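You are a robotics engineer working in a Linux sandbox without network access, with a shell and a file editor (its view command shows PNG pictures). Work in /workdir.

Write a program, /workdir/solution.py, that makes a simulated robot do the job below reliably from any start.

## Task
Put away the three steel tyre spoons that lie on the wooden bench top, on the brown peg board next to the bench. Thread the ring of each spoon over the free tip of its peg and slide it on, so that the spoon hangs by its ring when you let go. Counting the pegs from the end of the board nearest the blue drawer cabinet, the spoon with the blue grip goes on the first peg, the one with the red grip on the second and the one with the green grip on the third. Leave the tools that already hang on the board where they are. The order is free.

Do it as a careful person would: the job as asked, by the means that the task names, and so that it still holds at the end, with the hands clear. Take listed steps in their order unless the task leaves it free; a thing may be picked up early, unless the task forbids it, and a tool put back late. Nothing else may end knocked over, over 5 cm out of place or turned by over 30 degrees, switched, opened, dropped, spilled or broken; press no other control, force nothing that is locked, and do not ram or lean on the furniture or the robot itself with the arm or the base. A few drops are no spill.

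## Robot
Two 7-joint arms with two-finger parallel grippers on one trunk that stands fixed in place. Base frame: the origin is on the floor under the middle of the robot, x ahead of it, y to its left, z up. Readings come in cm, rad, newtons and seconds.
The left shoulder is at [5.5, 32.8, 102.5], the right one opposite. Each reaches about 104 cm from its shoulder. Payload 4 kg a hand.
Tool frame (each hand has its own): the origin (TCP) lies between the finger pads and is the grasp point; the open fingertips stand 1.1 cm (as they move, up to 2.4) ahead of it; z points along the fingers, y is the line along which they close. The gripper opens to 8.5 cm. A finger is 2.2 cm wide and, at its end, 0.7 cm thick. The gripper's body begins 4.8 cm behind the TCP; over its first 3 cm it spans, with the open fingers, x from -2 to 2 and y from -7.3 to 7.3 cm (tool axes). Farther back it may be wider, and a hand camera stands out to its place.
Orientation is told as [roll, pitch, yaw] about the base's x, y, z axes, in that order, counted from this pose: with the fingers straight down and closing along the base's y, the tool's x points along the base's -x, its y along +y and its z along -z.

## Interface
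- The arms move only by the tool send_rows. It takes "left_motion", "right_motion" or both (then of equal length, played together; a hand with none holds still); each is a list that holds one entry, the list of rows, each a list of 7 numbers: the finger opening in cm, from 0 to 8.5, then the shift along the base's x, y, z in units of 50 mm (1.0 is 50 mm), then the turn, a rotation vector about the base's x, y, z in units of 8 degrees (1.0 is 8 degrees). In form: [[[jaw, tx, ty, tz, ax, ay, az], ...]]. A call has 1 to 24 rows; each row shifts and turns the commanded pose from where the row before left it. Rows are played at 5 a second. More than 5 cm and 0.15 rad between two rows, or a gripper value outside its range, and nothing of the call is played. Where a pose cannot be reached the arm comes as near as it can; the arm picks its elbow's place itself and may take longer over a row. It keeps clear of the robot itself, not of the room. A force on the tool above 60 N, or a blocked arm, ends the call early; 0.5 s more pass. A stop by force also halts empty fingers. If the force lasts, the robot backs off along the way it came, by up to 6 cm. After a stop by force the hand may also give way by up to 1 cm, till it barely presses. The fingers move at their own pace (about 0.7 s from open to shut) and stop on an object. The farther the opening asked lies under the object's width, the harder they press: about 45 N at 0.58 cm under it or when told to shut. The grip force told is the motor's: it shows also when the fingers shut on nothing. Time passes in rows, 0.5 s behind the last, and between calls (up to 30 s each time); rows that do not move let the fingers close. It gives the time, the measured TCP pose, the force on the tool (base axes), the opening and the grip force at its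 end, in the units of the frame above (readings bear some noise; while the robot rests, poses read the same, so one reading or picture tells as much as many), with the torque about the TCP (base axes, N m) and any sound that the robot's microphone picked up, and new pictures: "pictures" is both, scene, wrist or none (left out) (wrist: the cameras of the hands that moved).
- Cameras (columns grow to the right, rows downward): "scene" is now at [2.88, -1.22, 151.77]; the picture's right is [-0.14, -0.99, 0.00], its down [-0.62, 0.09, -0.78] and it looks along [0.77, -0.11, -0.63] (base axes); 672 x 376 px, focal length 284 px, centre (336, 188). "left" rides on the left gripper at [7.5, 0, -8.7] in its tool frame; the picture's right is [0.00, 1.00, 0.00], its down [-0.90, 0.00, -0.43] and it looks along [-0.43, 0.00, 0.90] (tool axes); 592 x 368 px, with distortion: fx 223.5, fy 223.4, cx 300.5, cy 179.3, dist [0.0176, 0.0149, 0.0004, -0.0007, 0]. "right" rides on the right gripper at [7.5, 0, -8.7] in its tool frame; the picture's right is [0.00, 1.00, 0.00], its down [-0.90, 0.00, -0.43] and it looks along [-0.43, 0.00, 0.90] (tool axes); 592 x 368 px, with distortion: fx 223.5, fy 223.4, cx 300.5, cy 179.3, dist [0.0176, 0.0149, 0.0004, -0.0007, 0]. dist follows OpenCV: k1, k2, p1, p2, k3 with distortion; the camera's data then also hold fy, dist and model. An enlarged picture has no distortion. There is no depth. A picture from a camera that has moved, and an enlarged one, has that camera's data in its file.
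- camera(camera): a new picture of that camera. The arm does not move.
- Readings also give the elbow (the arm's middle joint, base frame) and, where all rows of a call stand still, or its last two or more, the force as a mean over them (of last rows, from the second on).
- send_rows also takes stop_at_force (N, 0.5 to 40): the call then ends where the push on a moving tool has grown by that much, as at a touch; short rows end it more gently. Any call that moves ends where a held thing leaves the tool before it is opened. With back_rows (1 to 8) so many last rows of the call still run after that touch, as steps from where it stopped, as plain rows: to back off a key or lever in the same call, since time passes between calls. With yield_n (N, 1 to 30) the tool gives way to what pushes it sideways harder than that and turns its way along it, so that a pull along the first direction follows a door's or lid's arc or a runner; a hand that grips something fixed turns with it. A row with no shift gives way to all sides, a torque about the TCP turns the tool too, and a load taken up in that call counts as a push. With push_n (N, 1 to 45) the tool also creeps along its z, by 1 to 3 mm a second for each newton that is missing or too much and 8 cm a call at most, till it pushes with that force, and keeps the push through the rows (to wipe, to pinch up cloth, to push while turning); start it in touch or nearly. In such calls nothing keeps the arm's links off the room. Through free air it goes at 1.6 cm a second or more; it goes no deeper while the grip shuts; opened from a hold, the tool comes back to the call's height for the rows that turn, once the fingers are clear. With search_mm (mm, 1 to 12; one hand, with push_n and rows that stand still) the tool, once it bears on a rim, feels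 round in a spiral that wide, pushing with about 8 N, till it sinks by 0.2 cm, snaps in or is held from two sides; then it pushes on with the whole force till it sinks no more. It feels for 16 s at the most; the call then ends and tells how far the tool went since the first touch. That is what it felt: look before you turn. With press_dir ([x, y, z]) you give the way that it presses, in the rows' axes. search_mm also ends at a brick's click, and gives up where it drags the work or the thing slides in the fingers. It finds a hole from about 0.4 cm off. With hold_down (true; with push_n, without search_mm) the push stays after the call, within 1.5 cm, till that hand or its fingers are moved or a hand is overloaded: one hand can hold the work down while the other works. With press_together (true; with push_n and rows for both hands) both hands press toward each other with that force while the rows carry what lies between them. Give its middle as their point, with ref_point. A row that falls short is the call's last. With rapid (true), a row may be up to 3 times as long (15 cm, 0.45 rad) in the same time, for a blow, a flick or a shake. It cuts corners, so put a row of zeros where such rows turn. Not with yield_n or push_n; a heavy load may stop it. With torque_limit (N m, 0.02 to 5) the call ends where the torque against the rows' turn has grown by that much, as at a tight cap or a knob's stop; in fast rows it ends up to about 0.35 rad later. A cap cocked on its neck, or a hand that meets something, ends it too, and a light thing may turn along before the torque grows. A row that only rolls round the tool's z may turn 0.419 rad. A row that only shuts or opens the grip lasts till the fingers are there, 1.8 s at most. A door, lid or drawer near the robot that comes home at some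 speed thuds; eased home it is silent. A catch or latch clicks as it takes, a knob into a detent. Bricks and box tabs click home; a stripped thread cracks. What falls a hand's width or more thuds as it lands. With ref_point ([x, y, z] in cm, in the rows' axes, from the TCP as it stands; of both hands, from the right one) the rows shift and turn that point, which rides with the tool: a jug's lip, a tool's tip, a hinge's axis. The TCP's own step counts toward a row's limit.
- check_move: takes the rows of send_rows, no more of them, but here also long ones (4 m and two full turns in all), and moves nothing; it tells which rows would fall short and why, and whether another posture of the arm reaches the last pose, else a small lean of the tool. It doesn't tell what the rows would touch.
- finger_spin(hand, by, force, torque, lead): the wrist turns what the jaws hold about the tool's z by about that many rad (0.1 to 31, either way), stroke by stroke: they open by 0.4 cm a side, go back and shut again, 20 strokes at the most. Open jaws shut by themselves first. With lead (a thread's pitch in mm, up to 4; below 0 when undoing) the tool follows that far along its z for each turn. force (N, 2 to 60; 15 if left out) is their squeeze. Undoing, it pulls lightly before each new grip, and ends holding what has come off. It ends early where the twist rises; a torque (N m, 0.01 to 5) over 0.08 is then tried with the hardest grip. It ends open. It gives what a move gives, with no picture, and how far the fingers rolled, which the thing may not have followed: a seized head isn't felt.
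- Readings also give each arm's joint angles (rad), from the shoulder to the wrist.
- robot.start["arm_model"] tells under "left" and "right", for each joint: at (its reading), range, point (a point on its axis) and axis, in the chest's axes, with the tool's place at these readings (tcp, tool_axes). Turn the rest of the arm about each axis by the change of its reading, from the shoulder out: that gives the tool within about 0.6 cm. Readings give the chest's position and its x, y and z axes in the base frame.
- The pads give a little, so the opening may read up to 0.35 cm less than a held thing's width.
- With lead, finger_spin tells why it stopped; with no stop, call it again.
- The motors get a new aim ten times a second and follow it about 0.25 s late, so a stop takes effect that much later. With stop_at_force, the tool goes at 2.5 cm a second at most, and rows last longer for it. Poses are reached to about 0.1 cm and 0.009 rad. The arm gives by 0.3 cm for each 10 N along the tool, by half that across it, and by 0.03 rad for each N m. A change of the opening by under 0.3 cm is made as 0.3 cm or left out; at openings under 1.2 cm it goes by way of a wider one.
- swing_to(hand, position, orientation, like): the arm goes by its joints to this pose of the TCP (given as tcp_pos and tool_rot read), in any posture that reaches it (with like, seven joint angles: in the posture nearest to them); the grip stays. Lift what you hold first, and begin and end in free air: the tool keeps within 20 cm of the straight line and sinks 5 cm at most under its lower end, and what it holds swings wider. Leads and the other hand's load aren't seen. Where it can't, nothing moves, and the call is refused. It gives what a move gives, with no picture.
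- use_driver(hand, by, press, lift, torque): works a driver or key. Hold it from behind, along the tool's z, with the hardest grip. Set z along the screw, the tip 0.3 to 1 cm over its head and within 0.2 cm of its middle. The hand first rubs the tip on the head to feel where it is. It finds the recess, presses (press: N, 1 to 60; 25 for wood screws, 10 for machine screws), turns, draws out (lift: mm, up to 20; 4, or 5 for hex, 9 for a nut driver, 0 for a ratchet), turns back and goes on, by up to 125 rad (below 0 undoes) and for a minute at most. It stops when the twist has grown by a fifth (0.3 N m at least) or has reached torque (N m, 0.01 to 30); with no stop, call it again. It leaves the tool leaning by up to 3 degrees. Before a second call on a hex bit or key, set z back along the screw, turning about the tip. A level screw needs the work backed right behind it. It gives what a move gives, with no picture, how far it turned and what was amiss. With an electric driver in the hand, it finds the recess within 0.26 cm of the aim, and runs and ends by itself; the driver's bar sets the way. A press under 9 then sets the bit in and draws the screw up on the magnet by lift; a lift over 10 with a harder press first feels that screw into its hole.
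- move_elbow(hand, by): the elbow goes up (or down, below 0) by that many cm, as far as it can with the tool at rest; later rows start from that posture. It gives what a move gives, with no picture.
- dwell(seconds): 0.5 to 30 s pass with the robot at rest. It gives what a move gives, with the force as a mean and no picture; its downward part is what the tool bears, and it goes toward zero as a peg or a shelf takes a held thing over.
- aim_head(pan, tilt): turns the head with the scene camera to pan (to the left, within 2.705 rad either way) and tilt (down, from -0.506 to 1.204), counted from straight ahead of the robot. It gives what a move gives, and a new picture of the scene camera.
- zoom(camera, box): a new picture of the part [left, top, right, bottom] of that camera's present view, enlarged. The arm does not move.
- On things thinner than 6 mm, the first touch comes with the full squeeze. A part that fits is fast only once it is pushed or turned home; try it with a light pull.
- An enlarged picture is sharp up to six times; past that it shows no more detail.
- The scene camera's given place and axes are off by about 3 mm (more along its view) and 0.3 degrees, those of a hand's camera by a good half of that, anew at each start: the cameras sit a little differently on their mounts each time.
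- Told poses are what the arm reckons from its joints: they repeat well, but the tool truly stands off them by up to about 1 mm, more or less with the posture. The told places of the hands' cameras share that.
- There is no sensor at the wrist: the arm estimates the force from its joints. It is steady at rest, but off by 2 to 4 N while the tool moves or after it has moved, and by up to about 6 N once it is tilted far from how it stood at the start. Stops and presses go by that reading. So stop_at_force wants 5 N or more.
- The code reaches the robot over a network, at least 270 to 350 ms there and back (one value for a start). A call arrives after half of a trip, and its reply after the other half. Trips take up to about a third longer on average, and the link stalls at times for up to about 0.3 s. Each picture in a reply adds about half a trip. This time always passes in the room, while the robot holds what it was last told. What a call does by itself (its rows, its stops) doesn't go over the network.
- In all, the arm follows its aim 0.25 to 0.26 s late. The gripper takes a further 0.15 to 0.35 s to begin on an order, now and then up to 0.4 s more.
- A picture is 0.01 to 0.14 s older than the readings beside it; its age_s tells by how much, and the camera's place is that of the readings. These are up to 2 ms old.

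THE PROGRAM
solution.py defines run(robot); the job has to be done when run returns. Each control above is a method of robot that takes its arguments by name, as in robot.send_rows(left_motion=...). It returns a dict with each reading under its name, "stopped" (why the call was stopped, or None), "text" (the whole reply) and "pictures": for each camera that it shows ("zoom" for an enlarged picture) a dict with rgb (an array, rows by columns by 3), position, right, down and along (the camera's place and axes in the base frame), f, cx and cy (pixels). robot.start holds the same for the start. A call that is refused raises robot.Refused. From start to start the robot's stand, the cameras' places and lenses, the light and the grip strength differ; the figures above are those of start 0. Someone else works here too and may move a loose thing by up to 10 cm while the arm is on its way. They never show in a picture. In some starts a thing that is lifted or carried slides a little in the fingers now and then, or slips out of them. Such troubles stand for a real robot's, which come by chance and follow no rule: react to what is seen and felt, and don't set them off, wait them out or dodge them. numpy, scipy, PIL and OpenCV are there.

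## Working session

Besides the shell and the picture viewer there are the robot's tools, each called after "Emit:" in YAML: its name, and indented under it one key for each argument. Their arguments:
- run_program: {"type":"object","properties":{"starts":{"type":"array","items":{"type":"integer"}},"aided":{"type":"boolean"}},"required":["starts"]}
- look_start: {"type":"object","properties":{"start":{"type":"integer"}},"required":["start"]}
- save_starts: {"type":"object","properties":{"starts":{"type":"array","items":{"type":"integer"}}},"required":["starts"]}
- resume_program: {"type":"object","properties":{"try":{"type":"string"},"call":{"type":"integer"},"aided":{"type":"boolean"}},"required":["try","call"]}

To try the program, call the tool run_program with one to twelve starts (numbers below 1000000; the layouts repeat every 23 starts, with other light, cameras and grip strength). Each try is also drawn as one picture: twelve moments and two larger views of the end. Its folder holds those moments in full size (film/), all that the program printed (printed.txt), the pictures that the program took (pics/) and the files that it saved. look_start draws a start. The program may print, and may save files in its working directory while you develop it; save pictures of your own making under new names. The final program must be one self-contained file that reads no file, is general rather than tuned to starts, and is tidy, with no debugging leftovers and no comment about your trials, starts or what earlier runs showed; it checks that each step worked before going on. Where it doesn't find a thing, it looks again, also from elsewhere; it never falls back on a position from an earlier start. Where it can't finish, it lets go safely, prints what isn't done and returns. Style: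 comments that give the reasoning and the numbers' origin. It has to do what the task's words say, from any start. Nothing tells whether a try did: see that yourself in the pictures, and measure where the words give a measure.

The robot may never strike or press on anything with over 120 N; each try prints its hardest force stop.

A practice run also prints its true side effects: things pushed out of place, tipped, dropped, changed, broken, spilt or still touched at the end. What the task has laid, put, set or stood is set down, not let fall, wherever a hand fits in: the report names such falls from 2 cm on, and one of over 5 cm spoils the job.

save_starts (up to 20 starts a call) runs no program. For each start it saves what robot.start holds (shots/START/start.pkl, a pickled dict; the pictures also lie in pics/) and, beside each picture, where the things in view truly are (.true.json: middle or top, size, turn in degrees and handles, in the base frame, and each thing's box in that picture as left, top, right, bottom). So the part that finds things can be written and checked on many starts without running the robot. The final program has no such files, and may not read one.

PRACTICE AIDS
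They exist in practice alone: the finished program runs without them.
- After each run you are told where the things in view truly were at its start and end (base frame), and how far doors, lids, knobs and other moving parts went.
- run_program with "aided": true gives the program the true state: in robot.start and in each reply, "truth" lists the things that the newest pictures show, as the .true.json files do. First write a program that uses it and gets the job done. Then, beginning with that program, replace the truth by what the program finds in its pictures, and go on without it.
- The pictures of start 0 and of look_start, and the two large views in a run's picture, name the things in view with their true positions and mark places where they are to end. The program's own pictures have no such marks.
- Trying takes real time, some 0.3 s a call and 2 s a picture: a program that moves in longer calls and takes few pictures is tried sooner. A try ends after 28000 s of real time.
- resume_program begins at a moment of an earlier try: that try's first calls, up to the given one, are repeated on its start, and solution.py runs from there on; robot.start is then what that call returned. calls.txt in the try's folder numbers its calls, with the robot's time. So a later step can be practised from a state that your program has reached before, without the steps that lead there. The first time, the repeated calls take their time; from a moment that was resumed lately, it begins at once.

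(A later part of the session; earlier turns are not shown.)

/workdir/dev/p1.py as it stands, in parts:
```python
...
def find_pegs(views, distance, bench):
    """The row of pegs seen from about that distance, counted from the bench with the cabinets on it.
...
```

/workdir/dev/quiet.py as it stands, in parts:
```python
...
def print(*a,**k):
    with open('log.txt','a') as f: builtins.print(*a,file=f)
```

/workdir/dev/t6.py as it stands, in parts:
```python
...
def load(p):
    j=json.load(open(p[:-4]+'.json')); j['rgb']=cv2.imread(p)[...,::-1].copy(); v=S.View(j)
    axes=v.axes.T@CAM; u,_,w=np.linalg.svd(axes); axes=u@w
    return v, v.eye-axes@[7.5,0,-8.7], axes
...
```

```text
truly, at the start (base frame, cm): kart tyre spoon middle [33.0, -3.1, 86.5], turned 0.0 degrees; third peg top [80.9, -59.1, 138.3], turned -90.0 degrees; kart tyre spoon middle [40.9, 17.0, 86.5], turned 90.0 degrees; second peg top [80.9, -50.5, 138.3], turned -90.0 degrees; kart tyre spoon middle [48.6, -8.0, 86.5], turned 90.0 degrees; first peg top [80.9, -41.9, 138.3], turned -90.0 degrees; shop rag middle [40.8, 35.2, 86.1], its own corners [[50.7, 24.8, 86.1], [51.3, 44.5, 86.1], [31.4, 45.2, 86.1], [30.8, 25.5, 86.1]], 100% lying open; black valve cap drawer middle [75.3, 40.0, 114.5], slid to 0.0 (shut 0.0, open 14.0); green valve cap drawer middle [75.3, 26.5, 114.5], slid to 0.0 (shut 0.0, open 14.0); seventy millimetre extension drawer middle [75.3, 40.0, 106.0], slid to 0.0 (shut 0.0, open 14.0); snap-in stem drawer middle [75.3, 26.5, 106.0], slid to 0.0 (shut 0.0, open 14.0); chrome bolt drawer middle [75.3, 40.0, 97.5], slid to 0.0 (shut 0.0, open 14.0); black bolt drawer middle [75.3, 26.5, 97.5], slid to 0.0 (shut 0.0, open 14.0); fifty millimetre extension drawer middle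 [75.3, -14.0, 114.5], slid to -0.0 (shut 0.0, open 14.0); silver valve cap drawer middle [75.3, 13.0, 114.5], slid to 0.0 (shut 0.0, open 14.0); black nut drawer middle [75.3, -14.0, 106.0], slid to 0.0 (shut 0.0, open 14.0)
truly, at the end (base frame, cm): kart tyre spoon middle [81.0, -59.1, 123.4], turned 90.0 degrees; third peg top [80.9, -59.1, 138.3], turned -90.0 degrees; kart tyre spoon middle [81.0, -50.5, 127.1], turned 90.0 degrees; second peg top [80.9, -50.5, 138.3], turned -90.0 degrees; kart tyre spoon middle [81.2, -41.9, 125.9], turned 90.0 degrees; first peg top [80.9, -41.9, 138.3], turned -90.0 degrees; shop rag middle [40.8, 35.2, 86.1], its own corners [[50.7, 24.8, 86.1], [51.3, 44.5, 86.1], [31.4, 45.2, 86.1], [30.8, 25.5, 86.1]], 100% lying open; hub ring middle [38.0, 74.7, 86.5], turned -90.0 degrees; fifty millimetre extension drawer middle [75.3, -14.0, 114.5], slid to -0.0 (shut 0.0, open 14.0); hub nut spanner middle [81.5, -67.7, 122.3], turned -90.0 degrees; black nut drawer middle [75.3, -14.0, 106.0], slid to 0.0 (shut 0.0, open 14.0)
truly, parts that move: black valve cap drawer slides from 0 (shut) to 140 (open) mm: 0 at the start, 0 to 0 on the way, 0 at the end; green valve cap drawer slides from 0 (shut) to 140 (open) mm: 0 at the start, 0 to 0 on the way, 0 at the end; seventy millimetre extension drawer slides from 0 (shut) to 140 (open) mm: 0 at the start, 0 to 0 on the way, 0 at the end; snap-in stem drawer slides from 0 (shut) to 140 (open) mm: 0 at the start, 0 to 0 on the way, 0 at the end; chrome bolt drawer slides from 0 (shut) to 140 (open) mm: 0 at the start, 0 to 0 on the way, 0 at the end; black bolt drawer slides from 0 (shut) to 140 (open) mm: 0 at the start, 0 to 0 on the way, 0 at the end; fifty millimetre extension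 drawer slides from 0 (shut) to 140 (open) mm: -0 at the start, -0 to -0 on the way, -0 at the end; silver valve cap drawer slides from 0 (shut) to 140 (open) mm: 0 at the start, 0 to 0 on the way, 0 at the end
The blue spoon hangs on peg 1.
The red spoon hangs on peg 2.
The green spoon hangs on peg 3.

start 6810: the program ran to its end; ended at 327 s after 158 calls; force stops 0; side effects: none; picture: runs/029_start6810/film.png
truly, at the start (base frame, cm): kart tyre spoon middle [33.0, 1.9, 86.5], turned 0.0 degrees; third peg top [80.9, -54.1, 138.3], turned -90.0 degrees; kart tyre spoon middle [40.9, 22.0, 86.5], turned 90.0 degrees; second peg top [80.9, -45.5, 138.3], turned -90.0 degrees; kart tyre spoon middle [48.6, -3.0, 86.5], turned 90.0 degrees; first peg top [80.9, -36.9, 138.3], turned -90.0 degrees; shop rag middle [40.8, 40.2, 86.1], its own corners [[50.7, 29.8, 86.1], [51.3, 49.5, 86.1], [31.4, 50.2, 86.1], [30.8, 30.5, 86.1]], 100% lying open; green valve cap drawer middle [75.3, 31.5, 114.5], slid to 0.0 (shut 0.0, open 14.0); snap-in stem drawer middle [75.3, 31.5, 106.0], slid to 0.0 (shut 0.0, open 14.0); black valve cap drawer middle [75.3, 45.0, 114.5], slid to 0.0 (shut 0.0, open 14.0); seventy millimetre extension drawer middle [75.3, 45.0, 106.0], slid to -0.0 (shut 0.0, open 14.0); black bolt drawer middle [75.3, 31.5, 97.5], slid to 0.0 (shut 0.0, open 14.0); silver valve cap drawer middle [75.3, 18.0, 114.5], slid to 0.0 (shut 0.0, open 14.0); clamp-in stem drawer middle [75.3, 18.0, 106.0], slid to 0.0 (shut 0.0, open 14.0); chrome bolt drawer middle [75.3, 45.0, 97.5], slid to 0.0 (shut 0.0, open 14.0); spare stud drawer middle [75.3, 18.0, 97.5], slid to 0.0 (shut 0.0, open 14.0)
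truly, at the end (base frame, cm): kart tyre spoon middle [81.1, -54.1, 123.4], turned 90.0 degrees; third peg top [80.9, -54.1, 138.3], turned -90.0 degrees; kart tyre spoon middle [81.1, -45.5, 127.1], turned 90.0 degrees; second peg top [80.9, -45.5, 138.3], turned -90.0 degrees; kart tyre spoon middle [81.1, -36.9, 125.9], turned 90.0 degrees; first peg top [80.9, -36.9, 138.3], turned -90.0 degrees; shop rag middle [40.8, 40.2, 86.1], its own corners [[50.7, 29.8, 86.1], [51.3, 49.5, 86.1], [31.4, 50.2, 86.1], [30.8, 30.5, 86.1]], 100% lying open; hub nut spanner middle [81.5, -62.7, 122.3], turned -90.0 degrees; hub ring middle [38.0, 79.7, 86.5], turned -90.0 degrees; fifty millimetre extension drawer middle [75.3, -9.0, 114.5], slid to -0.0 (shut 0.0, open 14.0)
truly, parts that move: green valve cap drawer slides from 0 (shut) to 140 (open) mm: 0 at the start, 0 to 0 on the way, 0 at the end; snap-in stem drawer slides from 0 (shut) to 140 (open) mm: 0 at the start, 0 to 0 on the way, 0 at the end; black valve cap drawer slides from 0 (shut) to 140 (open) mm: 0 at the start, 0 to 0 on the way, 0 at the end; seventy millimetre extension drawer slides from 0 (shut) to 140 (open) mm: -0 at the start, -0 to -0 on the way, -0 at the end; black bolt drawer slides from 0 (shut) to 140 (open) mm: 0 at the start, 0 to 0 on the way, 0 at the end; silver valve cap drawer slides from 0 (shut) to 140 (open) mm: 0 at the start, 0 to 0 on the way, 0 at the end; clamp-in stem drawer slides from 0 (shut) to 140 (open) mm: 0 at the start, 0 to 0 on the way, 0 at the end; chrome bolt drawer slides from 0 (shut) to 140 (open) mm: 0 at the start, 0 to 0 on the way, 0 at the end
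red spoon: it no longer lies where it did
The blue spoon hangs on peg 1.
The red spoon hangs on peg 2.
The green spoon hangs on peg 3.

start 8123: the program ran to its end; ended at 77 s after 51 calls; force stops 0; side effects: none; picture: runs/029_start8123/film.png
truly, at the start (base frame, cm): kart tyre spoon middle [28.0, 1.9, 86.5], turned 0.0 degrees; third peg top [75.9, -54.1, 138.3], turned -90.0 degrees; kart tyre spoon middle [35.9, 22.0, 86.5], turned 90.0 degrees; second peg top [75.9, -45.5, 138.3], turned -90.0 degrees; kart tyre spoon middle [43.6, -3.0, 86.5], turned 90.0 degrees; first peg top [75.9, -36.9, 138.3], turned -90.0 degrees; shop rag middle [35.8, 40.2, 86.1], its own corners [[45.7, 29.8, 86.1], [46.3, 49.5, 86.1], [26.4, 50.2, 86.1], [25.8, 30.5, 86.1]], 100% lying open; green valve cap drawer middle [70.3, 31.5, 114.5], slid to 0.0 (shut 0.0, open 14.0); snap-in stem drawer middle [70.3, 31.5, 106.0], slid to 0.0 (shut 0.0, open 14.0); black valve cap drawer middle [70.3, 45.0, 114.5], slid to 0.0 (shut 0.0, open 14.0); seventy millimetre extension drawer middle [70.3, 45.0, 106.0], slid to 0.0 (shut 0.0, open 14.0); wheel bolt middle [69.8, 32.2, 97.8], turned -104.0 degrees; black bolt drawer middle [70.3, 31.5, 97.5], slid to 0.0 (shut 0.0, open 14.0); silver valve cap drawer middle [70.3, 18.0, 114.5], slid to 0.0 (shut 0.0, open 14.0); clamp-in stem drawer middle [70.3, 18.0, 106.0], slid to 0.0 (shut 0.0, open 14.0); wheel bolt middle [69.8, 45.4, 97.8], turned -90.0 degrees
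truly, at the end (base frame, cm): kart tyre spoon middle [28.0, 1.9, 86.5], turned 0.0 degrees; third peg top [75.9, -54.1, 138.3], turned -90.0 degrees; kart tyre spoon middle [35.9, 22.0, 86.5], turned 90.0 degrees; second peg top [75.9, -45.5, 138.3], turned -90.0 degrees; kart tyre spoon middle [43.6, -3.0, 86.5], turned 90.0 degrees; first peg top [75.9, -36.9, 138.3], turned -90.0 degrees; fifty millimetre extension drawer middle [70.3, -9.0, 114.5], slid to -0.0 (shut 0.0, open 14.0); shop rag middle [35.8, 40.2, 86.1], its own corners [[45.7, 29.8, 86.1], [46.3, 49.5, 86.1], [26.4, 50.2, 86.1], [25.8, 30.5, 86.1]], 100% lying open; black nut drawer middle [70.3, -9.0, 106.0], slid to 0.0 (shut 0.0, open 14.0); thirty millimetre extension drawer middle [70.3, 4.5, 114.5], slid to 0.0 (shut 0.0, open 14.0); hub ring middle [33.0, 79.7, 86.5], turned -90.0 degrees; air coupler drawer middle [70.3, -9.0, 97.5], slid to 0.0 (shut 0.0, open 14.0); chrome nut drawer middle [70.3, 4.5, 106.0], slid to -0.0 (shut 0.0, open 14.0); hub nut spanner middle [76.5, -62.7, 122.3], turned -90.0 degrees; black valve cap drawer middle [70.3, 45.0, 114.5], slid to 0.0 (shut 0.0, open 14.0)
truly, parts that move: green valve cap drawer slides from 0 (shut) to 140 (open) mm: 0 at the start, 0 to 0 on the way, 0 at the end; snap-in stem drawer slides from 0 (shut) to 140 (open) mm: 0 at the start, 0 to 0 on the way, 0 at the end; black valve cap drawer slides from 0 (shut) to 140 (open) mm: 0 at the start, 0 to 0 on the way, 0 at the end; seventy millimetre extension drawer slides from 0 (shut) to 140 (open) mm: 0 at the start, 0 to 0 on the way, 0 at the end; black bolt drawer slides from 0 (shut) to 140 (open) mm: 0 at the start, 0 to 0 on the way, 0 at the end; silver valve cap drawer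 slides from 0 (shut) to 140 (open) mm: 0 at the start, 0 to 0 on the way, 0 at the end; clamp-in stem drawer slides from 0 (shut) to 140 (open) mm: 0 at the start, 0 to 0 on the way, 0 at the end; fifty millimetre extension drawer slides from 0 (shut) to 140 (open) mm: -0 at the start, -0 to -0 on the way, -0 at the end
Giving up: the first three pegs of the board were not found
Not done: the blue spoon is not on its peg.
Not done: the red spoon is not on its peg.
Not done: the green spoon is not on its peg.

start 19999: the program ran to its end; ended at 297 s after 146 calls; force stops 0; side effects: none; picture: runs/029_start19999/film.png
truly, at the start (base frame, cm): kart tyre spoon middle [33.0, -3.1, 86.5], turned 0.0 degrees; kart tyre spoon middle [40.9, 17.0, 86.5], turned 90.0 degrees; second peg top [80.9, -50.5, 138.3], turned -90.0 degrees; kart tyre spoon middle [48.6, -8.0, 86.5], turned 90.0 degrees; first peg top [80.9, -41.9, 138.3], turned -90.0 degrees; shop rag middle [40.8, 35.2, 86.1], its own corners [[50.7, 24.8, 86.1], [51.3, 44.5, 86.1], [31.4, 45.2, 86.1], [30.8, 25.5, 86.1]], 100% lying open; black valve cap drawer middle [75.3, 40.0, 114.5], slid to 0.0 (shut 0.0, open 14.0); green valve cap drawer middle [75.3, 26.5, 114.5], slid to 0.0 (shut 0.0, open 14.0); seventy millimetre extension drawer middle [75.3, 40.0, 106.0], slid to 0.0 (shut 0.0, open 14.0); snap-in stem drawer middle [75.3, 26.5, 106.0], slid to 0.0 (shut 0.0, open 14.0); chrome bolt drawer middle [75.3, 40.0, 97.5], slid to 0.0 (shut 0.0, open 14.0); black bolt drawer middle [75.3, 26.5, 97.5], slid to 0.0 (shut 0.0, open 14.0); fifty millimetre extension drawer middle [75.3, -14.0, 114.5], slid to 0.0 (shut 0.0, open 14.0); silver valve cap drawer middle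 [75.3, 13.0, 114.5], slid to 0.0 (shut 0.0, open 14.0); black nut drawer middle [75.3, -14.0, 106.0], slid to 0.0 (shut 0.0, open 14.0); clamp-in stem drawer middle [75.3, 13.0, 106.0], slid to 0.0 (shut 0.0, open 14.0)
truly, at the end (base frame, cm): kart tyre spoon middle [81.1, -59.1, 123.4], turned 90.0 degrees; third peg top [80.9, -59.1, 138.3], turned -90.0 degrees; kart tyre spoon middle [81.2, -50.5, 127.1], turned 90.0 degrees; second peg top [80.9, -50.5, 138.3], turned -90.0 degrees; kart tyre spoon middle [81.2, -41.9, 125.9], turned 90.0 degrees; first peg top [80.9, -41.9, 138.3], turned -90.0 degrees; shop rag middle [40.8, 35.2, 86.1], its own corners [[50.7, 24.8, 86.1], [51.3, 44.5, 86.1], [31.4, 45.2, 86.1], [30.8, 25.5, 86.1]], 100% lying open; hub ring middle [38.0, 74.7, 86.5], turned -90.0 degrees; fifty millimetre extension drawer middle [75.3, -14.0, 114.5], slid to 0.0 (shut 0.0, open 14.0); hub nut spanner middle [81.5, -67.7, 122.3], turned -90.0 degrees; black nut drawer middle [75.3, -14.0, 106.0], slid to 0.0 (shut 0.0, open 14.0)
truly, parts that move: black valve cap drawer slides from 0 (shut) to 140 (open) mm: 0 at the start, 0 to 0 on the way, 0 at the end; green valve cap drawer slides from 0 (shut) to 140 (open) mm: 0 at the start, 0 to 0 on the way, 0 at the end; seventy millimetre extension drawer slides from 0 (shut) to 140 (open) mm: 0 at the start, 0 to 0 on the way, 0 at the end; snap-in stem drawer slides from 0 (shut) to 140 (open) mm: 0 at the start, 0 to 0 on the way, 0 at the end; chrome bolt drawer slides from 0 (shut) to 140 (open) mm: 0 at the start, 0 to 0 on the way, 0 at the end; black bolt drawer slides from 0 (shut) to 140 (open) mm: 0 at the start, 0 to 0 on the way, 0 at the end; fifty millimetre extension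 drawer slides from 0 (shut) to 140 (open) mm: 0 at the start, 0 to 0 on the way, 0 at the end; silver valve cap drawer slides from 0 (shut) to 140 (open) mm: 0 at the start, 0 to 0 on the way, 0 at the end
red spoon: a move was stopped (stopped in row 5 (right hand): the held thing left the tool; the commanded pose is now the measured one)
The blue spoon hangs on peg 1.
The red spoon hangs on peg 2.
The green spoon hangs on peg 3.

start 27182: the program ran to its end; ended at 347 s after 158 calls; force stops 0; side effects: none; picture: runs/029_start27182/film.png
truly, at the start (base frame, cm): kart tyre spoon middle [33.0, 1.9, 86.5], turned 0.0 degrees; third peg top [80.9, -54.1, 138.3], turned -90.0 degrees; kart tyre spoon middle [40.9, 22.0, 86.5], turned 90.0 degrees; second peg top [80.9, -45.5, 138.3], turned -90.0 degrees; kart tyre spoon middle [48.6, -3.0, 86.5], turned 90.0 degrees; first peg top [80.9, -36.9, 138.3], turned -90.0 degrees; shop rag middle [40.8, 40.2, 86.1], its own corners [[50.7, 29.8, 86.1], [51.3, 49.5, 86.1], [31.4, 50.2, 86.1], [30.8, 30.5, 86.1]], 100% lying open; green valve cap drawer middle [75.3, 31.5, 114.5], slid to 0.0 (shut 0.0, open 14.0); snap-in stem drawer middle [75.3, 31.5, 106.0], slid to 0.0 (shut 0.0, open 14.0); black valve cap drawer middle [75.3, 45.0, 114.5], slid to 0.0 (shut 0.0, open 14.0); seventy millimetre extension drawer middle [75.3, 45.0, 106.0], slid to -0.0 (shut 0.0, open 14.0); black bolt drawer middle [75.3, 31.5, 97.5], slid to 0.0 (shut 0.0, open 14.0); silver valve cap drawer middle [75.3, 18.0, 114.5], slid to 0.0 (shut 0.0, open 14.0); clamp-in stem drawer middle [75.3, 18.0, 106.0], slid to 0.0 (shut 0.0, open 14.0); chrome bolt drawer middle [75.3, 45.0, 97.5], slid to 0.0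 (shut 0.0, open 14.0); spare stud drawer middle [75.3, 18.0, 97.5], slid to 0.0 (shut 0.0, open 14.0)
truly, at the end (base frame, cm): kart tyre spoon middle [81.1, -54.1, 123.4], turned 90.0 degrees; third peg top [80.9, -54.1, 138.3], turned -90.0 degrees; kart tyre spoon middle [81.0, -45.5, 127.1], turned 90.0 degrees; second peg top [80.9, -45.5, 138.3], turned -90.0 degrees; kart tyre spoon middle [80.9, -36.9, 125.9], turned 90.0 degrees; first peg top [80.9, -36.9, 138.3], turned -90.0 degrees; shop rag middle [40.8, 40.2, 86.1], its own corners [[50.7, 29.8, 86.1], [51.3, 49.5, 86.1], [31.4, 50.2, 86.1], [30.8, 30.5, 86.1]], 100% lying open; hub nut spanner middle [81.5, -62.7, 122.3], turned -90.0 degrees; hub ring middle [38.0, 79.7, 86.5], turned -90.0 degrees; fifty millimetre extension drawer middle [75.3, -9.0, 114.5], slid to -0.0 (shut 0.0, open 14.0)
truly, parts that move: green valve cap drawer slides from 0 (shut) to 140 (open) mm: 0 at the start, 0 to 0 on the way, 0 at the end; snap-in stem drawer slides from 0 (shut) to 140 (open) mm: 0 at the start, 0 to 0 on the way, 0 at the end; black valve cap drawer slides from 0 (shut) to 140 (open) mm: 0 at the start, 0 to 0 on the way, 0 at the end; seventy millimetre extension drawer slides from 0 (shut) to 140 (open) mm: -0 at the start, -0 to -0 on the way, -0 at the end; black bolt drawer slides from 0 (shut) to 140 (open) mm: 0 at the start, 0 to 0 on the way, 0 at the end; silver valve cap drawer slides from 0 (shut) to 140 (open) mm: 0 at the start, 0 to 0 on the way, 0 at the end; clamp-in stem drawer slides from 0 (shut) to 140 (open) mm: 0 at the start, 0 to 0 on the way, 0 at the end; chrome bolt drawer slides from 0 (shut) to 140 (open) mm: 0 at the start, 0 to 0 on the way, 0 at the end
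red spoon: it no longer lies where it did
The blue spoon hangs on peg 1.
The red spoon hangs on peg 2.
The green spoon hangs on peg 3.

start 40404: the program ran to its end; ended at 265 s after 130 calls; force stops 0; side effects: none; picture: runs/029_start40404/film.png
truly, at the start (base frame, cm): kart tyre spoon middle [28.0, 1.9, 86.5], turned 0.0 degrees; third peg top [75.9, -54.1, 138.3], turned -90.0 degrees; kart tyre spoon middle [35.9, 22.0, 86.5], turned 90.0 degrees; second peg top [75.9, -45.5, 138.3], turned -90.0 degrees; kart tyre spoon middle [43.6, -3.0, 86.5], turned 90.0 degrees; first peg top [75.9, -36.9, 138.3], turned -90.0 degrees; shop rag middle [35.8, 40.2, 86.1], its own corners [[45.7, 29.8, 86.1], [46.3, 49.5, 86.1], [26.4, 50.2, 86.1], [25.8, 30.5, 86.1]], 100% lying open; green valve cap drawer middle [70.3, 31.5, 114.5], slid to 0.0 (shut 0.0, open 14.0); snap-in stem drawer middle [70.3, 31.5, 106.0], slid to 0.0 (shut 0.0, open 14.0); black valve cap drawer middle [70.3, 45.0, 114.5], slid to 0.0 (shut 0.0, open 14.0); seventy millimetre extension drawer middle [70.3, 45.0, 106.0], slid to -0.0 (shut 0.0, open 14.0); wheel bolt middle [69.8, 32.2, 97.8], turned -104.0 degrees; black bolt drawer middle [70.3, 31.5, 97.5], slid to 0.0 (shut 0.0, open 14.0); silver valve cap drawer middle [70.3, 18.0, 114.5], slid to 0.0 (shut 0.0, open 14.0); clamp-in stem drawer middle [70.3, 18.0, 106.0], slid to 0.0 (shut 0.0, open 14.0); wheel bolt middle [69.8, 45.4, 97.8], turned -90.0 degrees
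truly, at the end (base frame, cm): kart tyre spoon middle [76.0, -54.1, 123.4], turned 89.0 degrees; third peg top [75.9, -54.1, 138.3], turned -90.0 degrees; kart tyre spoon middle [75.9, -45.5, 127.1], turned 89.0 degrees; second peg top [75.9, -45.5, 138.3], turned -90.0 degrees; kart tyre spoon middle [76.0, -36.9, 125.9], turned 90.0 degrees; first peg top [75.9, -36.9, 138.3], turned -90.0 degrees; shop rag middle [35.8, 40.2, 86.1], its own corners [[45.7, 29.8, 86.1], [46.3, 49.5, 86.1], [26.4, 50.2, 86.1], [25.8, 30.5, 86.1]], 100% lying open; hub nut spanner middle [76.5, -62.7, 122.3], turned -90.0 degrees; hub ring middle [33.0, 79.7, 86.5], turned -90.0 degrees; fifty millimetre extension drawer middle [70.3, -9.0, 114.5], slid to -0.0 (shut 0.0, open 14.0); black valve cap drawer middle [70.3, 45.0, 114.5], slid to 0.0 (shut 0.0, open 14.0)
truly, parts that move: green valve cap drawer slides from 0 (shut) to 140 (open) mm: 0 at the start, 0 to 0 on the way, 0 at the end; snap-in stem drawer slides from 0 (shut) to 140 (open) mm: 0 at the start, 0 to 0 on the way, 0 at the end; black valve cap drawer slides from 0 (shut) to 140 (open) mm: 0 at the start, 0 to 0 on the way, 0 at the end; seventy millimetre extension drawer slides from 0 (shut) to 140 (open) mm: -0 at the start, -0 to -0 on the way, -0 at the end; black bolt drawer slides from 0 (shut) to 140 (open) mm: 0 at the start, 0 to 0 on the way, 0 at the end; silver valve cap drawer slides from 0 (shut) to 140 (open) mm: 0 at the start, 0 to 0 on the way, 0 at the end; clamp-in stem drawer slides from 0 (shut) to 140 (open) mm: 0 at the start, 0 to 0 on the way, 0 at the end; fifty millimetre extension drawer slides from 0 (shut) to 140 (open) mm: -0 at the start, -0 to -0 on the way, -0 at the end
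The blue spoon hangs on peg 1.
The red spoon hangs on peg 2.
The green spoon hangs on peg 3.

start 123456: the program ran to its end; ended at 310 s after 149 calls; force stops 0; side effects: none; picture: runs/029_start123456/film.png
truly, at the start (base frame, cm): kart tyre spoon middle [33.0, -3.1, 86.5], turned 0.0 degrees; third peg top [80.9, -59.1, 138.3], turned -90.0 degrees; kart tyre spoon middle [40.9, 17.0, 86.5], turned 90.0 degrees; second peg top [80.9, -50.5, 138.3], turned -90.0 degrees; kart tyre spoon middle [48.6, -8.0, 86.5], turned 90.0 degrees; first peg top [80.9, -41.9, 138.3], turned -90.0 degrees; shop rag middle [40.8, 35.2, 86.1], its own corners [[50.7, 24.8, 86.1], [51.3, 44.5, 86.1], [31.4, 45.2, 86.1], [30.8, 25.5, 86.1]], 100% lying open; black valve cap drawer middle [75.3, 40.0, 114.5], slid to 0.0 (shut 0.0, open 14.0); green valve cap drawer middle [75.3, 26.5, 114.5], slid to 0.0 (shut 0.0, open 14.0); seventy millimetre extension drawer middle [75.3, 40.0, 106.0], slid to 0.0 (shut 0.0, open 14.0); snap-in stem drawer middle [75.3, 26.5, 106.0], slid to 0.0 (shut 0.0, open 14.0); chrome bolt drawer middle [75.3, 40.0, 97.5], slid to 0.0 (shut 0.0, open 14.0); black bolt drawer middle [75.3, 26.5, 97.5], slid to 0.0 (shut 0.0, open 14.0); fifty millimetre extension drawer middle [75.3, -14.0, 114.5], slid to -0.0 (shut 0.0, open 14.0); silver valve cap drawer middle [75.3, 13.0, 114.5], slid to 0.0 (shut 0.0, open 14.0); black nut drawer middle [75.3, -14.0, 106.0], slid to 0.0 (shut 0.0, open 14.0)
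truly, at the end (base frame, cm): kart tyre spoon middle [81.1, -59.1, 123.4], turned 90.0 degrees; third peg top [80.9, -59.1, 138.3], turned -90.0 degrees; kart tyre spoon middle [81.2, -50.5, 127.1], turned 90.0 degrees; second peg top [80.9, -50.5, 138.3], turned -90.0 degrees; kart tyre spoon middle [81.1, -41.9, 125.9], turned 90.0 degrees; first peg top [80.9, -41.9, 138.3], turned -90.0 degrees; shop rag middle [40.8, 35.2, 86.1], its own corners [[50.7, 24.8, 86.1], [51.3, 44.5, 86.1], [31.4, 45.2, 86.1], [30.8, 25.5, 86.1]], 100% lying open; hub ring middle [38.0, 74.7, 86.5], turned -90.0 degrees; fifty millimetre extension drawer middle [75.3, -14.0, 114.5], slid to -0.0 (shut 0.0, open 14.0); hub nut spanner middle [81.5, -67.7, 122.3], turned -90.0 degrees; black nut drawer middle [75.3, -14.0, 106.0], slid to 0.0 (shut 0.0, open 14.0)
truly, parts that move: black valve cap drawer slides from 0 (shut) to 140 (open) mm: 0 at the start, 0 to 0 on the way, 0 at the end; green valve cap drawer slides from 0 (shut) to 140 (open) mm: 0 at the start, 0 to 0 on the way, 0 at the end; seventy millimetre extension drawer slides from 0 (shut) to 140 (open) mm: 0 at the start, 0 to 0 on the way, 0 at the end; snap-in stem drawer slides from 0 (shut) to 140 (open) mm: 0 at the start, 0 to 0 on the way, 0 at the end; chrome bolt drawer slides from 0 (shut) to 140 (open) mm: 0 at the start, 0 to 0 on the way, 0 at the end; black bolt drawer slides from 0 (shut) to 140 (open) mm: 0 at the start, 0 to 0 on the way, 0 at the end; fifty millimetre extension drawer slides from 0 (shut) to 140 (open) mm: -0 at the start, -0 to -0 on the way, -0 at the end; silver valve cap drawer slides from 0 (shut) to 140 (open) mm: 0 at the start, 0 to 0 on the way, 0 at the end
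blue spoon: a move was stopped (stopped in row 10 (right hand): the held thing left the tool; the commanded pose is now the measured one)
The blue spoon hangs on peg 1.
The red spoon hangs on peg 2.
The green spoon hangs on peg 3.

start 500001: the program ran to its end; ended at 265 s after 130 calls; force stops 0; side effects: none; picture: runs/029_start500001/film.png
truly, at the start (base frame, cm): kart tyre spoon middle [28.0, 1.9, 86.5], turned 0.0 degrees; third peg top [75.9, -54.1, 138.3], turned -90.0 degrees; kart tyre spoon middle [35.9, 22.0, 86.5], turned 90.0 degrees; second peg top [75.9, -45.5, 138.3], turned -90.0 degrees; kart tyre spoon middle [43.6, -3.0, 86.5], turned 90.0 degrees; first peg top [75.9, -36.9, 138.3], turned -90.0 degrees; shop rag middle [35.8, 40.2, 86.1], its own corners [[45.7, 29.8, 86.1], [46.3, 49.5, 86.1], [26.4, 50.2, 86.1], [25.8, 30.5, 86.1]], 100% lying open; green valve cap drawer middle [70.3, 31.5, 114.5], slid to -0.0 (shut 0.0, open 14.0); snap-in stem drawer middle [70.3, 31.5, 106.0], slid to 0.0 (shut 0.0, open 14.0); black valve cap drawer middle [70.3, 45.0, 114.5], slid to 0.0 (shut 0.0, open 14.0); seventy millimetre extension drawer middle [70.3, 45.0, 106.0], slid to 0.0 (shut 0.0, open 14.0); black bolt drawer middle [70.3, 31.5, 97.5], slid to 0.0 (shut 0.0, open 14.0); silver valve cap drawer middle [70.3, 18.0, 114.5], slid to 0.0 (shut 0.0, open 14.0); clamp-in stem drawer middle [70.3, 18.0, 106.0], slid to 0.0 (shut 0.0, open 14.0); wheel bolt middle [69.8, 45.4, 97.8], turned -90.0 degrees; chrome bolt drawer middle [70.3, 45.0, 97.5], slid to 0.0 (shut 0.0, open 14.0)
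truly, at the end (base frame, cm): kart tyre spoon middle [76.1, -54.1, 123.4], turned 90.0 degrees; third peg top [75.9, -54.1, 138.3], turned -90.0 degrees; kart tyre spoon middle [76.1, -45.5, 127.1], turned 90.0 degrees; second peg top [75.9, -45.5, 138.3], turned -90.0 degrees; kart tyre spoon middle [76.0, -36.9, 125.9], turned 90.0 degrees; first peg top [75.9, -36.9, 138.3], turned -90.0 degrees; shop rag middle [35.8, 40.2, 86.1], its own corners [[45.7, 29.8, 86.1], [46.3, 49.5, 86.1], [26.4, 50.2, 86.1], [25.8, 30.5, 86.1]], 100% lying open; hub nut spanner middle [76.5, -62.7, 122.3], turned -90.0 degrees; hub ring middle [33.0, 79.7, 86.5], turned -90.0 degrees; fifty millimetre extension drawer middle [70.3, -9.0, 114.5], slid to -0.0 (shut 0.0, open 14.0); black valve cap drawer middle [70.3, 45.0, 114.5], slid to 0.0 (shut 0.0, open 14.0)
truly, parts that move: green valve cap drawer slides from 0 (shut) to 140 (open) mm: -0 at the start, -0 to -0 on the way, -0 at the end; snap-in stem drawer slides from 0 (shut) to 140 (open) mm: 0 at the start, 0 to 0 on the way, 0 at the end; black valve cap drawer slides from 0 (shut) to 140 (open) mm: 0 at the start, 0 to 0 on the way, 0 at the end; seventy millimetre extension drawer slides from 0 (shut) to 140 (open) mm: 0 at the start, 0 to 0 on the way, 0 at the end; black bolt drawer slides from 0 (shut) to 140 (open) mm: 0 at the start, 0 to 0 on the way, 0 at the end; silver valve cap drawer slides from 0 (shut) to 140 (open) mm: 0 at the start, 0 to 0 on the way, 0 at the end; clamp-in stem drawer slides from 0 (shut) to 140 (open) mm: 0 at the start, 0 to 0 on the way, 0 at the end; chrome bolt drawer slides from 0 (shut) to 140 (open) mm: 0 at the start, 0 to 0 on the way, 0 at the end
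The blue spoon hangs on peg 1.
The red spoon hangs on peg 2.
The green spoon hangs on peg 3.

start 987654: the program ran to its end; ended at 364 s after 181 calls; force stops 0; side effects: none; picture: runs/029_start987654/film.png
truly, at the start (base frame, cm): kart tyre spoon middle [33.0, 1.9, 86.5], turned 0.0 degrees; third peg top [80.9, -54.1, 138.3], turned -90.0 degrees; kart tyre spoon middle [40.9, 22.0, 86.5], turned 90.0 degrees; second peg top [80.9, -45.5, 138.3], turned -90.0 degrees; kart tyre spoon middle [48.6, -3.0, 86.5], turned 90.0 degrees; first peg top [80.9, -36.9, 138.3], turned -90.0 degrees; shop rag middle [40.8, 40.2, 86.1], its own corners [[50.7, 29.8, 86.1], [51.3, 49.5, 86.1], [31.4, 50.2, 86.1], [30.8, 30.5, 86.1]], 100% lying open; green valve cap drawer middle [75.3, 31.5, 114.5], slid to 0.0 (shut 0.0, open 14.0); snap-in stem drawer middle [75.3, 31.5, 106.0], slid to 0.0 (shut 0.0, open 14.0); black valve cap drawer middle [75.3, 45.0, 114.5], slid to 0.0 (shut 0.0, open 14.0); seventy millimetre extension drawer middle [75.3, 45.0, 106.0], slid to 0.0 (shut 0.0, open 14.0); black bolt drawer middle [75.3, 31.5, 97.5], slid to 0.0 (shut 0.0, open 14.0); silver valve cap drawer middle [75.3, 18.0, 114.5], slid to 0.0 (shut 0.0, open 14.0); clamp-in stem drawer middle [75.3, 18.0, 106.0], slid to 0.0 (shut 0.0, open 14.0); chrome bolt drawer middle [75.3, 45.0, 97.5], slid to 0.0 (shut 0.0, open 14.0); wheel stud middle [74.9, 17.1, 98.1], turned -83.0 degrees
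truly, at the end (base frame, cm): kart tyre spoon middle [81.0, -54.1, 123.4], turned 90.0 degrees; third peg top [80.9, -54.1, 138.3], turned -90.0 degrees; kart tyre spoon middle [81.1, -45.5, 127.1], turned -90.0 degrees; second peg top [80.9, -45.5, 138.3], turned -90.0 degrees; kart tyre spoon middle [46.6, 10.6, 87.8], turned -136.0 degrees; first peg top [80.9, -36.9, 138.3], turned -90.0 degrees; shop rag middle [40.8, 40.2, 86.1], its own corners [[50.7, 29.8, 86.1], [51.3, 49.5, 86.1], [31.4, 50.2, 86.1], [30.8, 30.5, 86.1]], 100% lying open; hub nut spanner middle [81.5, -62.7, 122.3], turned -90.0 degrees; hub ring middle [38.0, 79.7, 86.5], turned -90.0 degrees; fifty millimetre extension drawer middle [75.3, -9.0, 114.5], slid to 0.0 (shut 0.0, open 14.0)
truly, parts that move: green valve cap drawer slides from 0 (shut) to 140 (open) mm: 0 at the start, 0 to 0 on the way, 0 at the end; snap-in stem drawer slides from 0 (shut) to 140 (open) mm: 0 at the start, 0 to 0 on the way, 0 at the end; black valve cap drawer slides from 0 (shut) to 140 (open) mm: 0 at the start, 0 to 0 on the way, 0 at the end; seventy millimetre extension drawer slides from 0 (shut) to 140 (open) mm: 0 at the start, 0 to 0 on the way, 0 at the end; black bolt drawer slides from 0 (shut) to 140 (open) mm: 0 at the start, 0 to 0 on the way, 0 at the end; silver valve cap drawer slides from 0 (shut) to 140 (open) mm: 0 at the start, 0 to 0 on the way, 0 at the end; clamp-in stem drawer slides from 0 (shut) to 140 (open) mm: 0 at the start, 0 to 0 on the way, 0 at the end; chrome bolt drawer slides from 0 (shut) to 140 (open) mm: 0 at the start, 0 to 0 on the way, 0 at the end
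red spoon: a move was stopped (stopped in row 6 (right hand): the held thing left the tool; the commanded pose is now the measured one)
blue spoon: a move was stopped (stopped in row 4 (right hand): the held thing left the tool; the commanded pose is now the measured one)
blue spoon: a move was stopped (stopped in row 10 (right hand): the held thing left the tool; the commanded pose is now the measured one)
blue spoon: it isn't to be seen on the bench
blue spoon: it isn't to be seen on the bench
Not done: the blue spoon is not on its peg.
The red spoon hangs on peg 2.
The green spoon hangs on peg 3.
```

```bash
cd /workdir
mkdir -p keep && for s in 150 8123 987654; do cp -r runs/029_start$s/pics keep/029_$s; done; ls runs/029_start150/pics | grep png | tr '\n' ' '; echo; ls runs/029_start987654/pics | grep png | tr '\n' ' '; python3 - <<'EOF'
import cv2, numpy as np, glob
rows=[]
for s in (150,8123):
    fs=sorted(glob.glob(f'runs/029_start{s}/pics/*_right.png'))[1:]
    for k in (0,4):
        ims=[]
        for f in fs[k:k+4]:
            im=cv2.resize(cv2.imread(f),(480,298)); cv2.putText(im,f'{s} '+f[-13:-4],(5,290),0,0.6,(0,255,255),2); ims.append(im)
        rows.append(np.hstack(ims))
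cv2.imwrite('/tmp/a.png',np.vstack(rows))
EOF
```

```text
000_left.png 000_right.png 000_scene.png 006_scene.png 007_zoom.png 008_scene.png 009_zoom.png 010_scene.png 011_zoom.png 012_scene.png 016_right.png 018_right.png 020_right.png 023_right.png 025_right.png 028_right.png 030_right.png 032_right.png 035_right.png 037_right.png 039_right.png 042_right.png 044_right.png 046_right.png 049_right.png 051_right.png 053_right.png 056_right.png 058_right.png 060_right.png 
000_left.png 000_right.png 000_scene.png 006_scene.png 007_zoom.png 008_scene.png 009_zoom.png 010_scene.png 011_zoom.png 012_scene.png 016_right.png 018_right.png 020_right.png 023_right.png 025_right.png 028_right.png 030_right.png 032_right.png 035_scene.png 036_zoom.png 040_right.png 044_right.png 049_right.png 061_scene.png 062_zoom.png 064_right.png 067_right.png 072_right.png 079_right.png 083_right.png 085_right.png 088_right.png 091_right.png 096_right.png 098_scene.png 099_zoom.png 103_right.png 105_right.png 110_right.png 117_scene.png 118_zoom.png 120_right.png 122_right.png 127_right.png 137_scene.png 138_scene.png 139_scene.png 141_right.png 143_right.png 145_right.png 148_scene.png 149_zoom.png 151_right.png 153_right.png 158_right.png 164_right.png 167_right.png 169_right.png 171_right.png 175_right.png 179_right.png 182_right.png 185_right.png 187_right.png 189_right.png 191_scene.png 192_scene.png 193_scene.png 196_right.png 198_right.png 200_right.png 205_right.png 207_right.png 209_right.png 211_right.png 
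```

View /tmp/a.png

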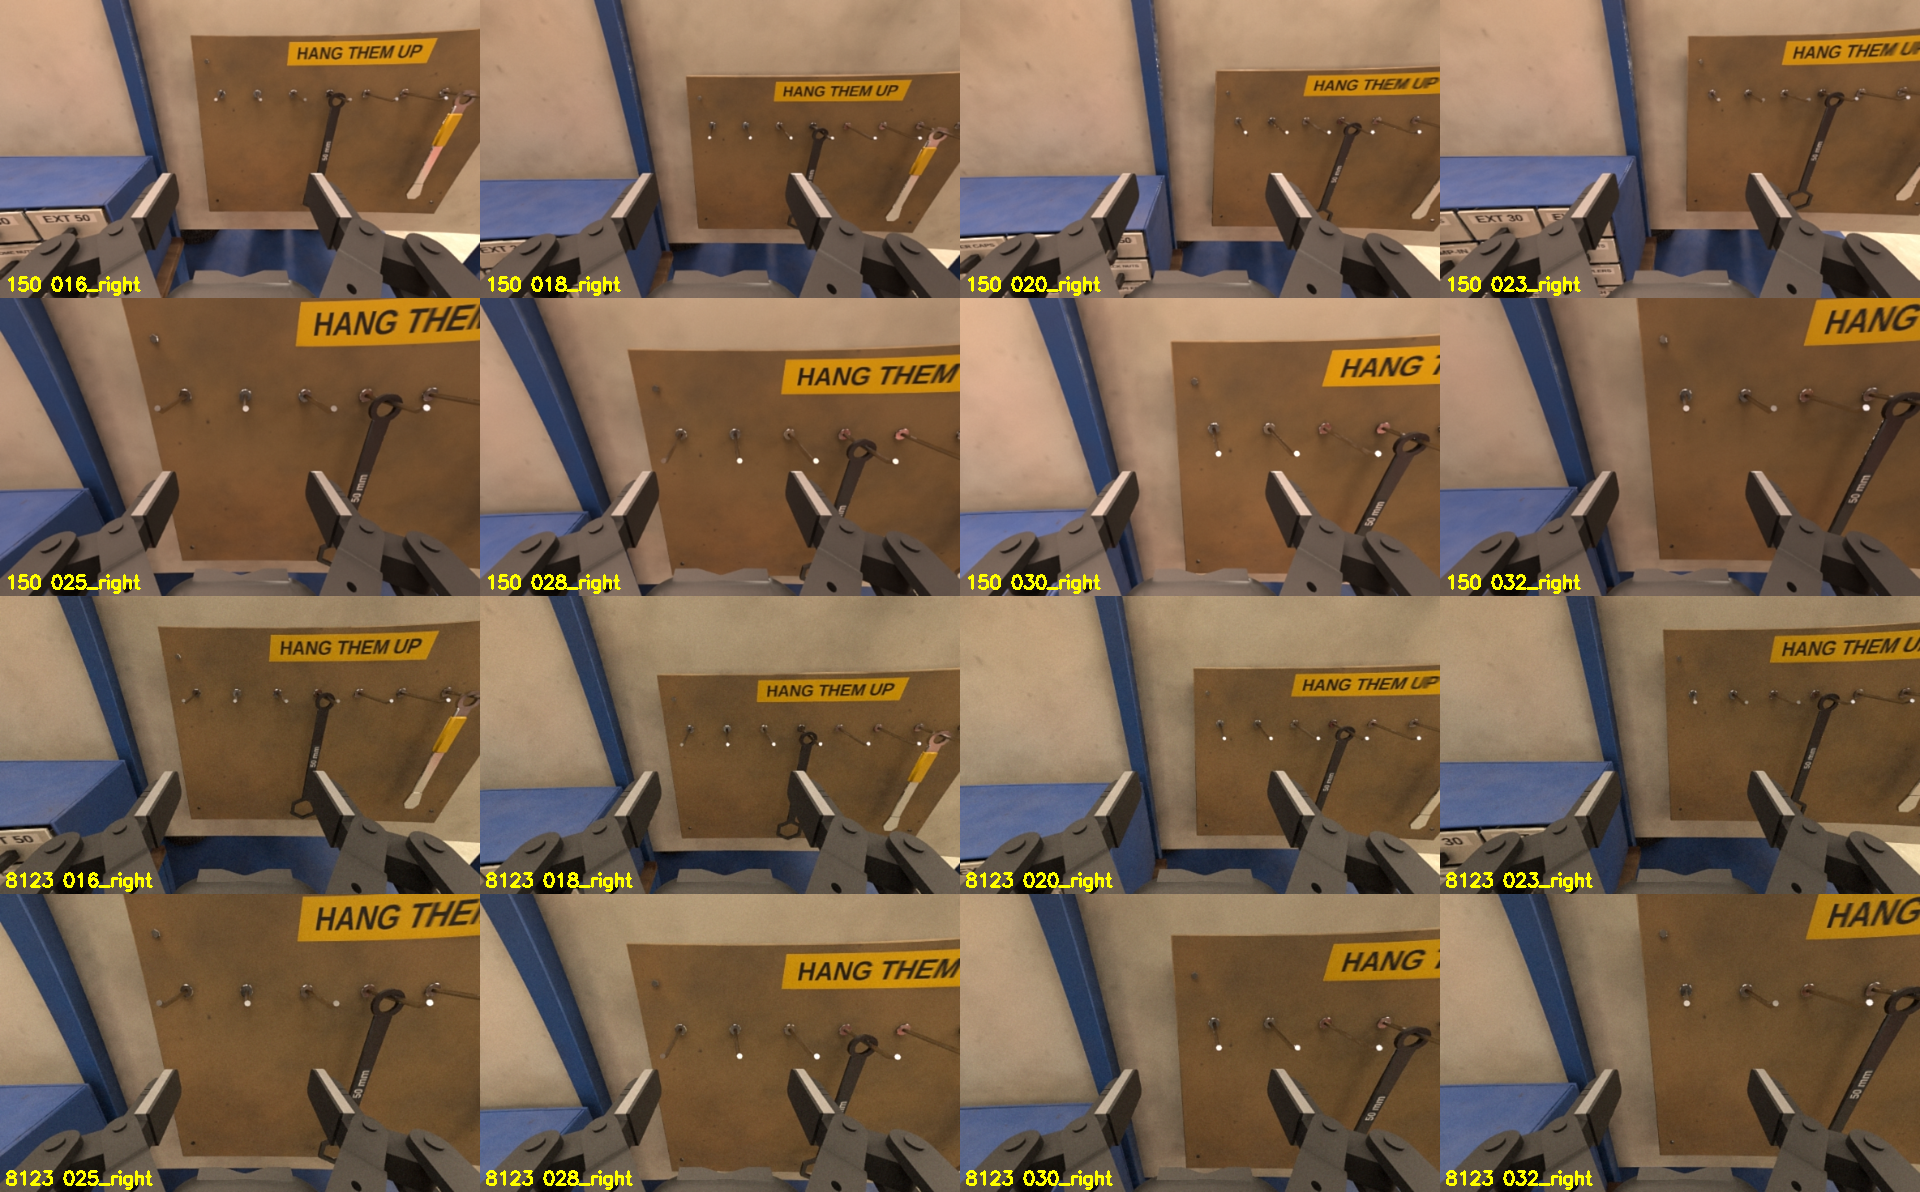

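```bash
cd /workdir && cat > dev/t8.py <<'EOF'
import sys,glob; sys.path.insert(0,'dev')
from t6 import *
for d in sorted(glob.glob('runs/02[79]_*')):
    fs=sorted(glob.glob(d+'/pics/*_right.png'))[1:9]
    V=[load(f)[0] for f in fs]
    row,begins=S.find_pegs(V[4:],19.0,np.array([44,10,132.]))
    v=V[6]; br=v.log[...,2]-v.log[...,0]; gr=v.log[...,1]-(v.log[...,0]+v.log[...,2])/2
    wall=np.s_[100:200,200:245]; board=np.s_[215:260,290:360]; fing=np.s_[320:360,60:110]
    print(d[5:].ljust(16),len(row),begins,'b-r wall %.2f board %.2f finger %.2f | g wall %.2f finger %.2f | lum %.0f'%(np.median(br[wall]),np.median(br[board]),np.median(br[fing]),np.median(gr[wall]),np.median(gr[fing]),np.median(v.rgb[board])))
EOF
OMP_NUM_THREADS=1 python3 dev/t8.py; python3 - <<'EOF'
import cv2, numpy as np
d='runs/029_start987654/pics/'
ims=[]
for n in ('127_right','137_scene','143_right','145_right','191_scene','198_right'):
    im=cv2.imread(d+n+'.png')
    if 'scene' in n: im=cv2.resize(im[100:260,190:446],None,fx=2.5,fy=2.5,interpolation=cv2.INTER_CUBIC)
    im=cv2.resize(im,(592,368)); cv2.putText(im,n,(5,20),0,0.6,(0,255,255),2); ims.append(im)
cv2.imwrite('/tmp/b.png',np.vstack([np.hstack(ims[:3]),np.hstack(ims[3:])]))
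EOF
```

```text
027_start104     3 True b-r wall -0.14 board -0.53 finger -0.03 | g wall 0.06 finger 0.04 | lum 79
027_start1529    3 True b-r wall -0.13 board -0.53 finger -0.04 | g wall 0.04 finger 0.02 | lum 78
027_start233     3 True b-r wall -0.16 board -0.57 finger -0.06 | g wall 0.02 finger 0.00 | lum 83
027_start2688    3 True b-r wall -0.23 board -0.67 finger -0.17 | g wall 0.03 finger 0.01 | lum 93
027_start31415   3 True b-r wall -0.18 board -0.60 finger -0.12 | g wall 0.03 finger 0.01 | lum 78
027_start358     3 True b-r wall -0.18 board -0.58 finger -0.10 | g wall 0.04 finger 0.03 | lum 109
027_start471     3 True b-r wall -0.26 board -0.66 finger -0.14 | g wall 0.01 finger -0.00 | lum 98
027_start589     3 True b-r wall -0.28 board -0.69 finger -0.21 | g wall 0.02 finger 0.01 | lum 82
027_start612     3 True b-r wall -0.25 board -0.65 finger -0.18 | g wall 0.03 finger 0.00 | lum 106
027_start654321  3 True b-r wall -0.25 board -0.65 finger -0.17 | g wall 0.03 finger 0.01 | lum 70
027_start747     3 True b-r wall -0.19 board -0.60 finger -0.09 | g wall 0.02 finger 0.00 | lum 60
027_start866     3 True b-r wall -0.17 board -0.59 finger -0.11 | g wall 0.01 finger -0.02 | lum 99
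029_start123456  3 True b-r wall -0.16 board -0.55 finger -0.06 | g wall 0.02 finger 0.00 | lum 74
029_start150     3 False b-r wall -0.38 board -0.77 finger -0.30 | g wall -0.00 finger -0.01 | lum 92
029_start19999   3 True b-r wall -0.26 board -0.65 finger -0.18 | g wall 0.01 finger -0.01 | lum 107
029_start27182   3 True b-r wall -0.21 board -0.61 finger -0.11 | g wall 0.04 finger 0.03 | lum 85
029_start305     3 True b-r wall -0.20 board -0.58 finger -0.11 | g wall 0.04 finger 0.02 | lum 75
029_start40404   3 True b-r wall -0.25 board -0.66 finger -0.16 | g wall 0.03 finger 0.02 | lum 87
029_start4242    3 True b-r wall -0.30 board -0.75 finger -0.21 | g wall 0.03 finger 0.02 | lum 88
029_start500001  3 True b-r wall -0.09 board -0.51 finger -0.02 | g wall 0.02 finger 0.00 | lum 88
029_start5555    3 True b-r wall -0.25 board -0.66 finger -0.18 | g wall 0.03 finger 0.02 | lum 77
029_start6810    3 True b-r wall -0.32 board -0.73 finger -0.26 | g wall 0.01 finger -0.00 | lum 82
029_start8123    3 False b-r wall -0.37 board -0.77 finger -0.28 | g wall 0.03 finger 0.02 | lum 79
029_start987654  3 True b-r wall -0.10 board -0.54 finger -0.02 | g wall 0.01 finger -0.01 | lum 104
```

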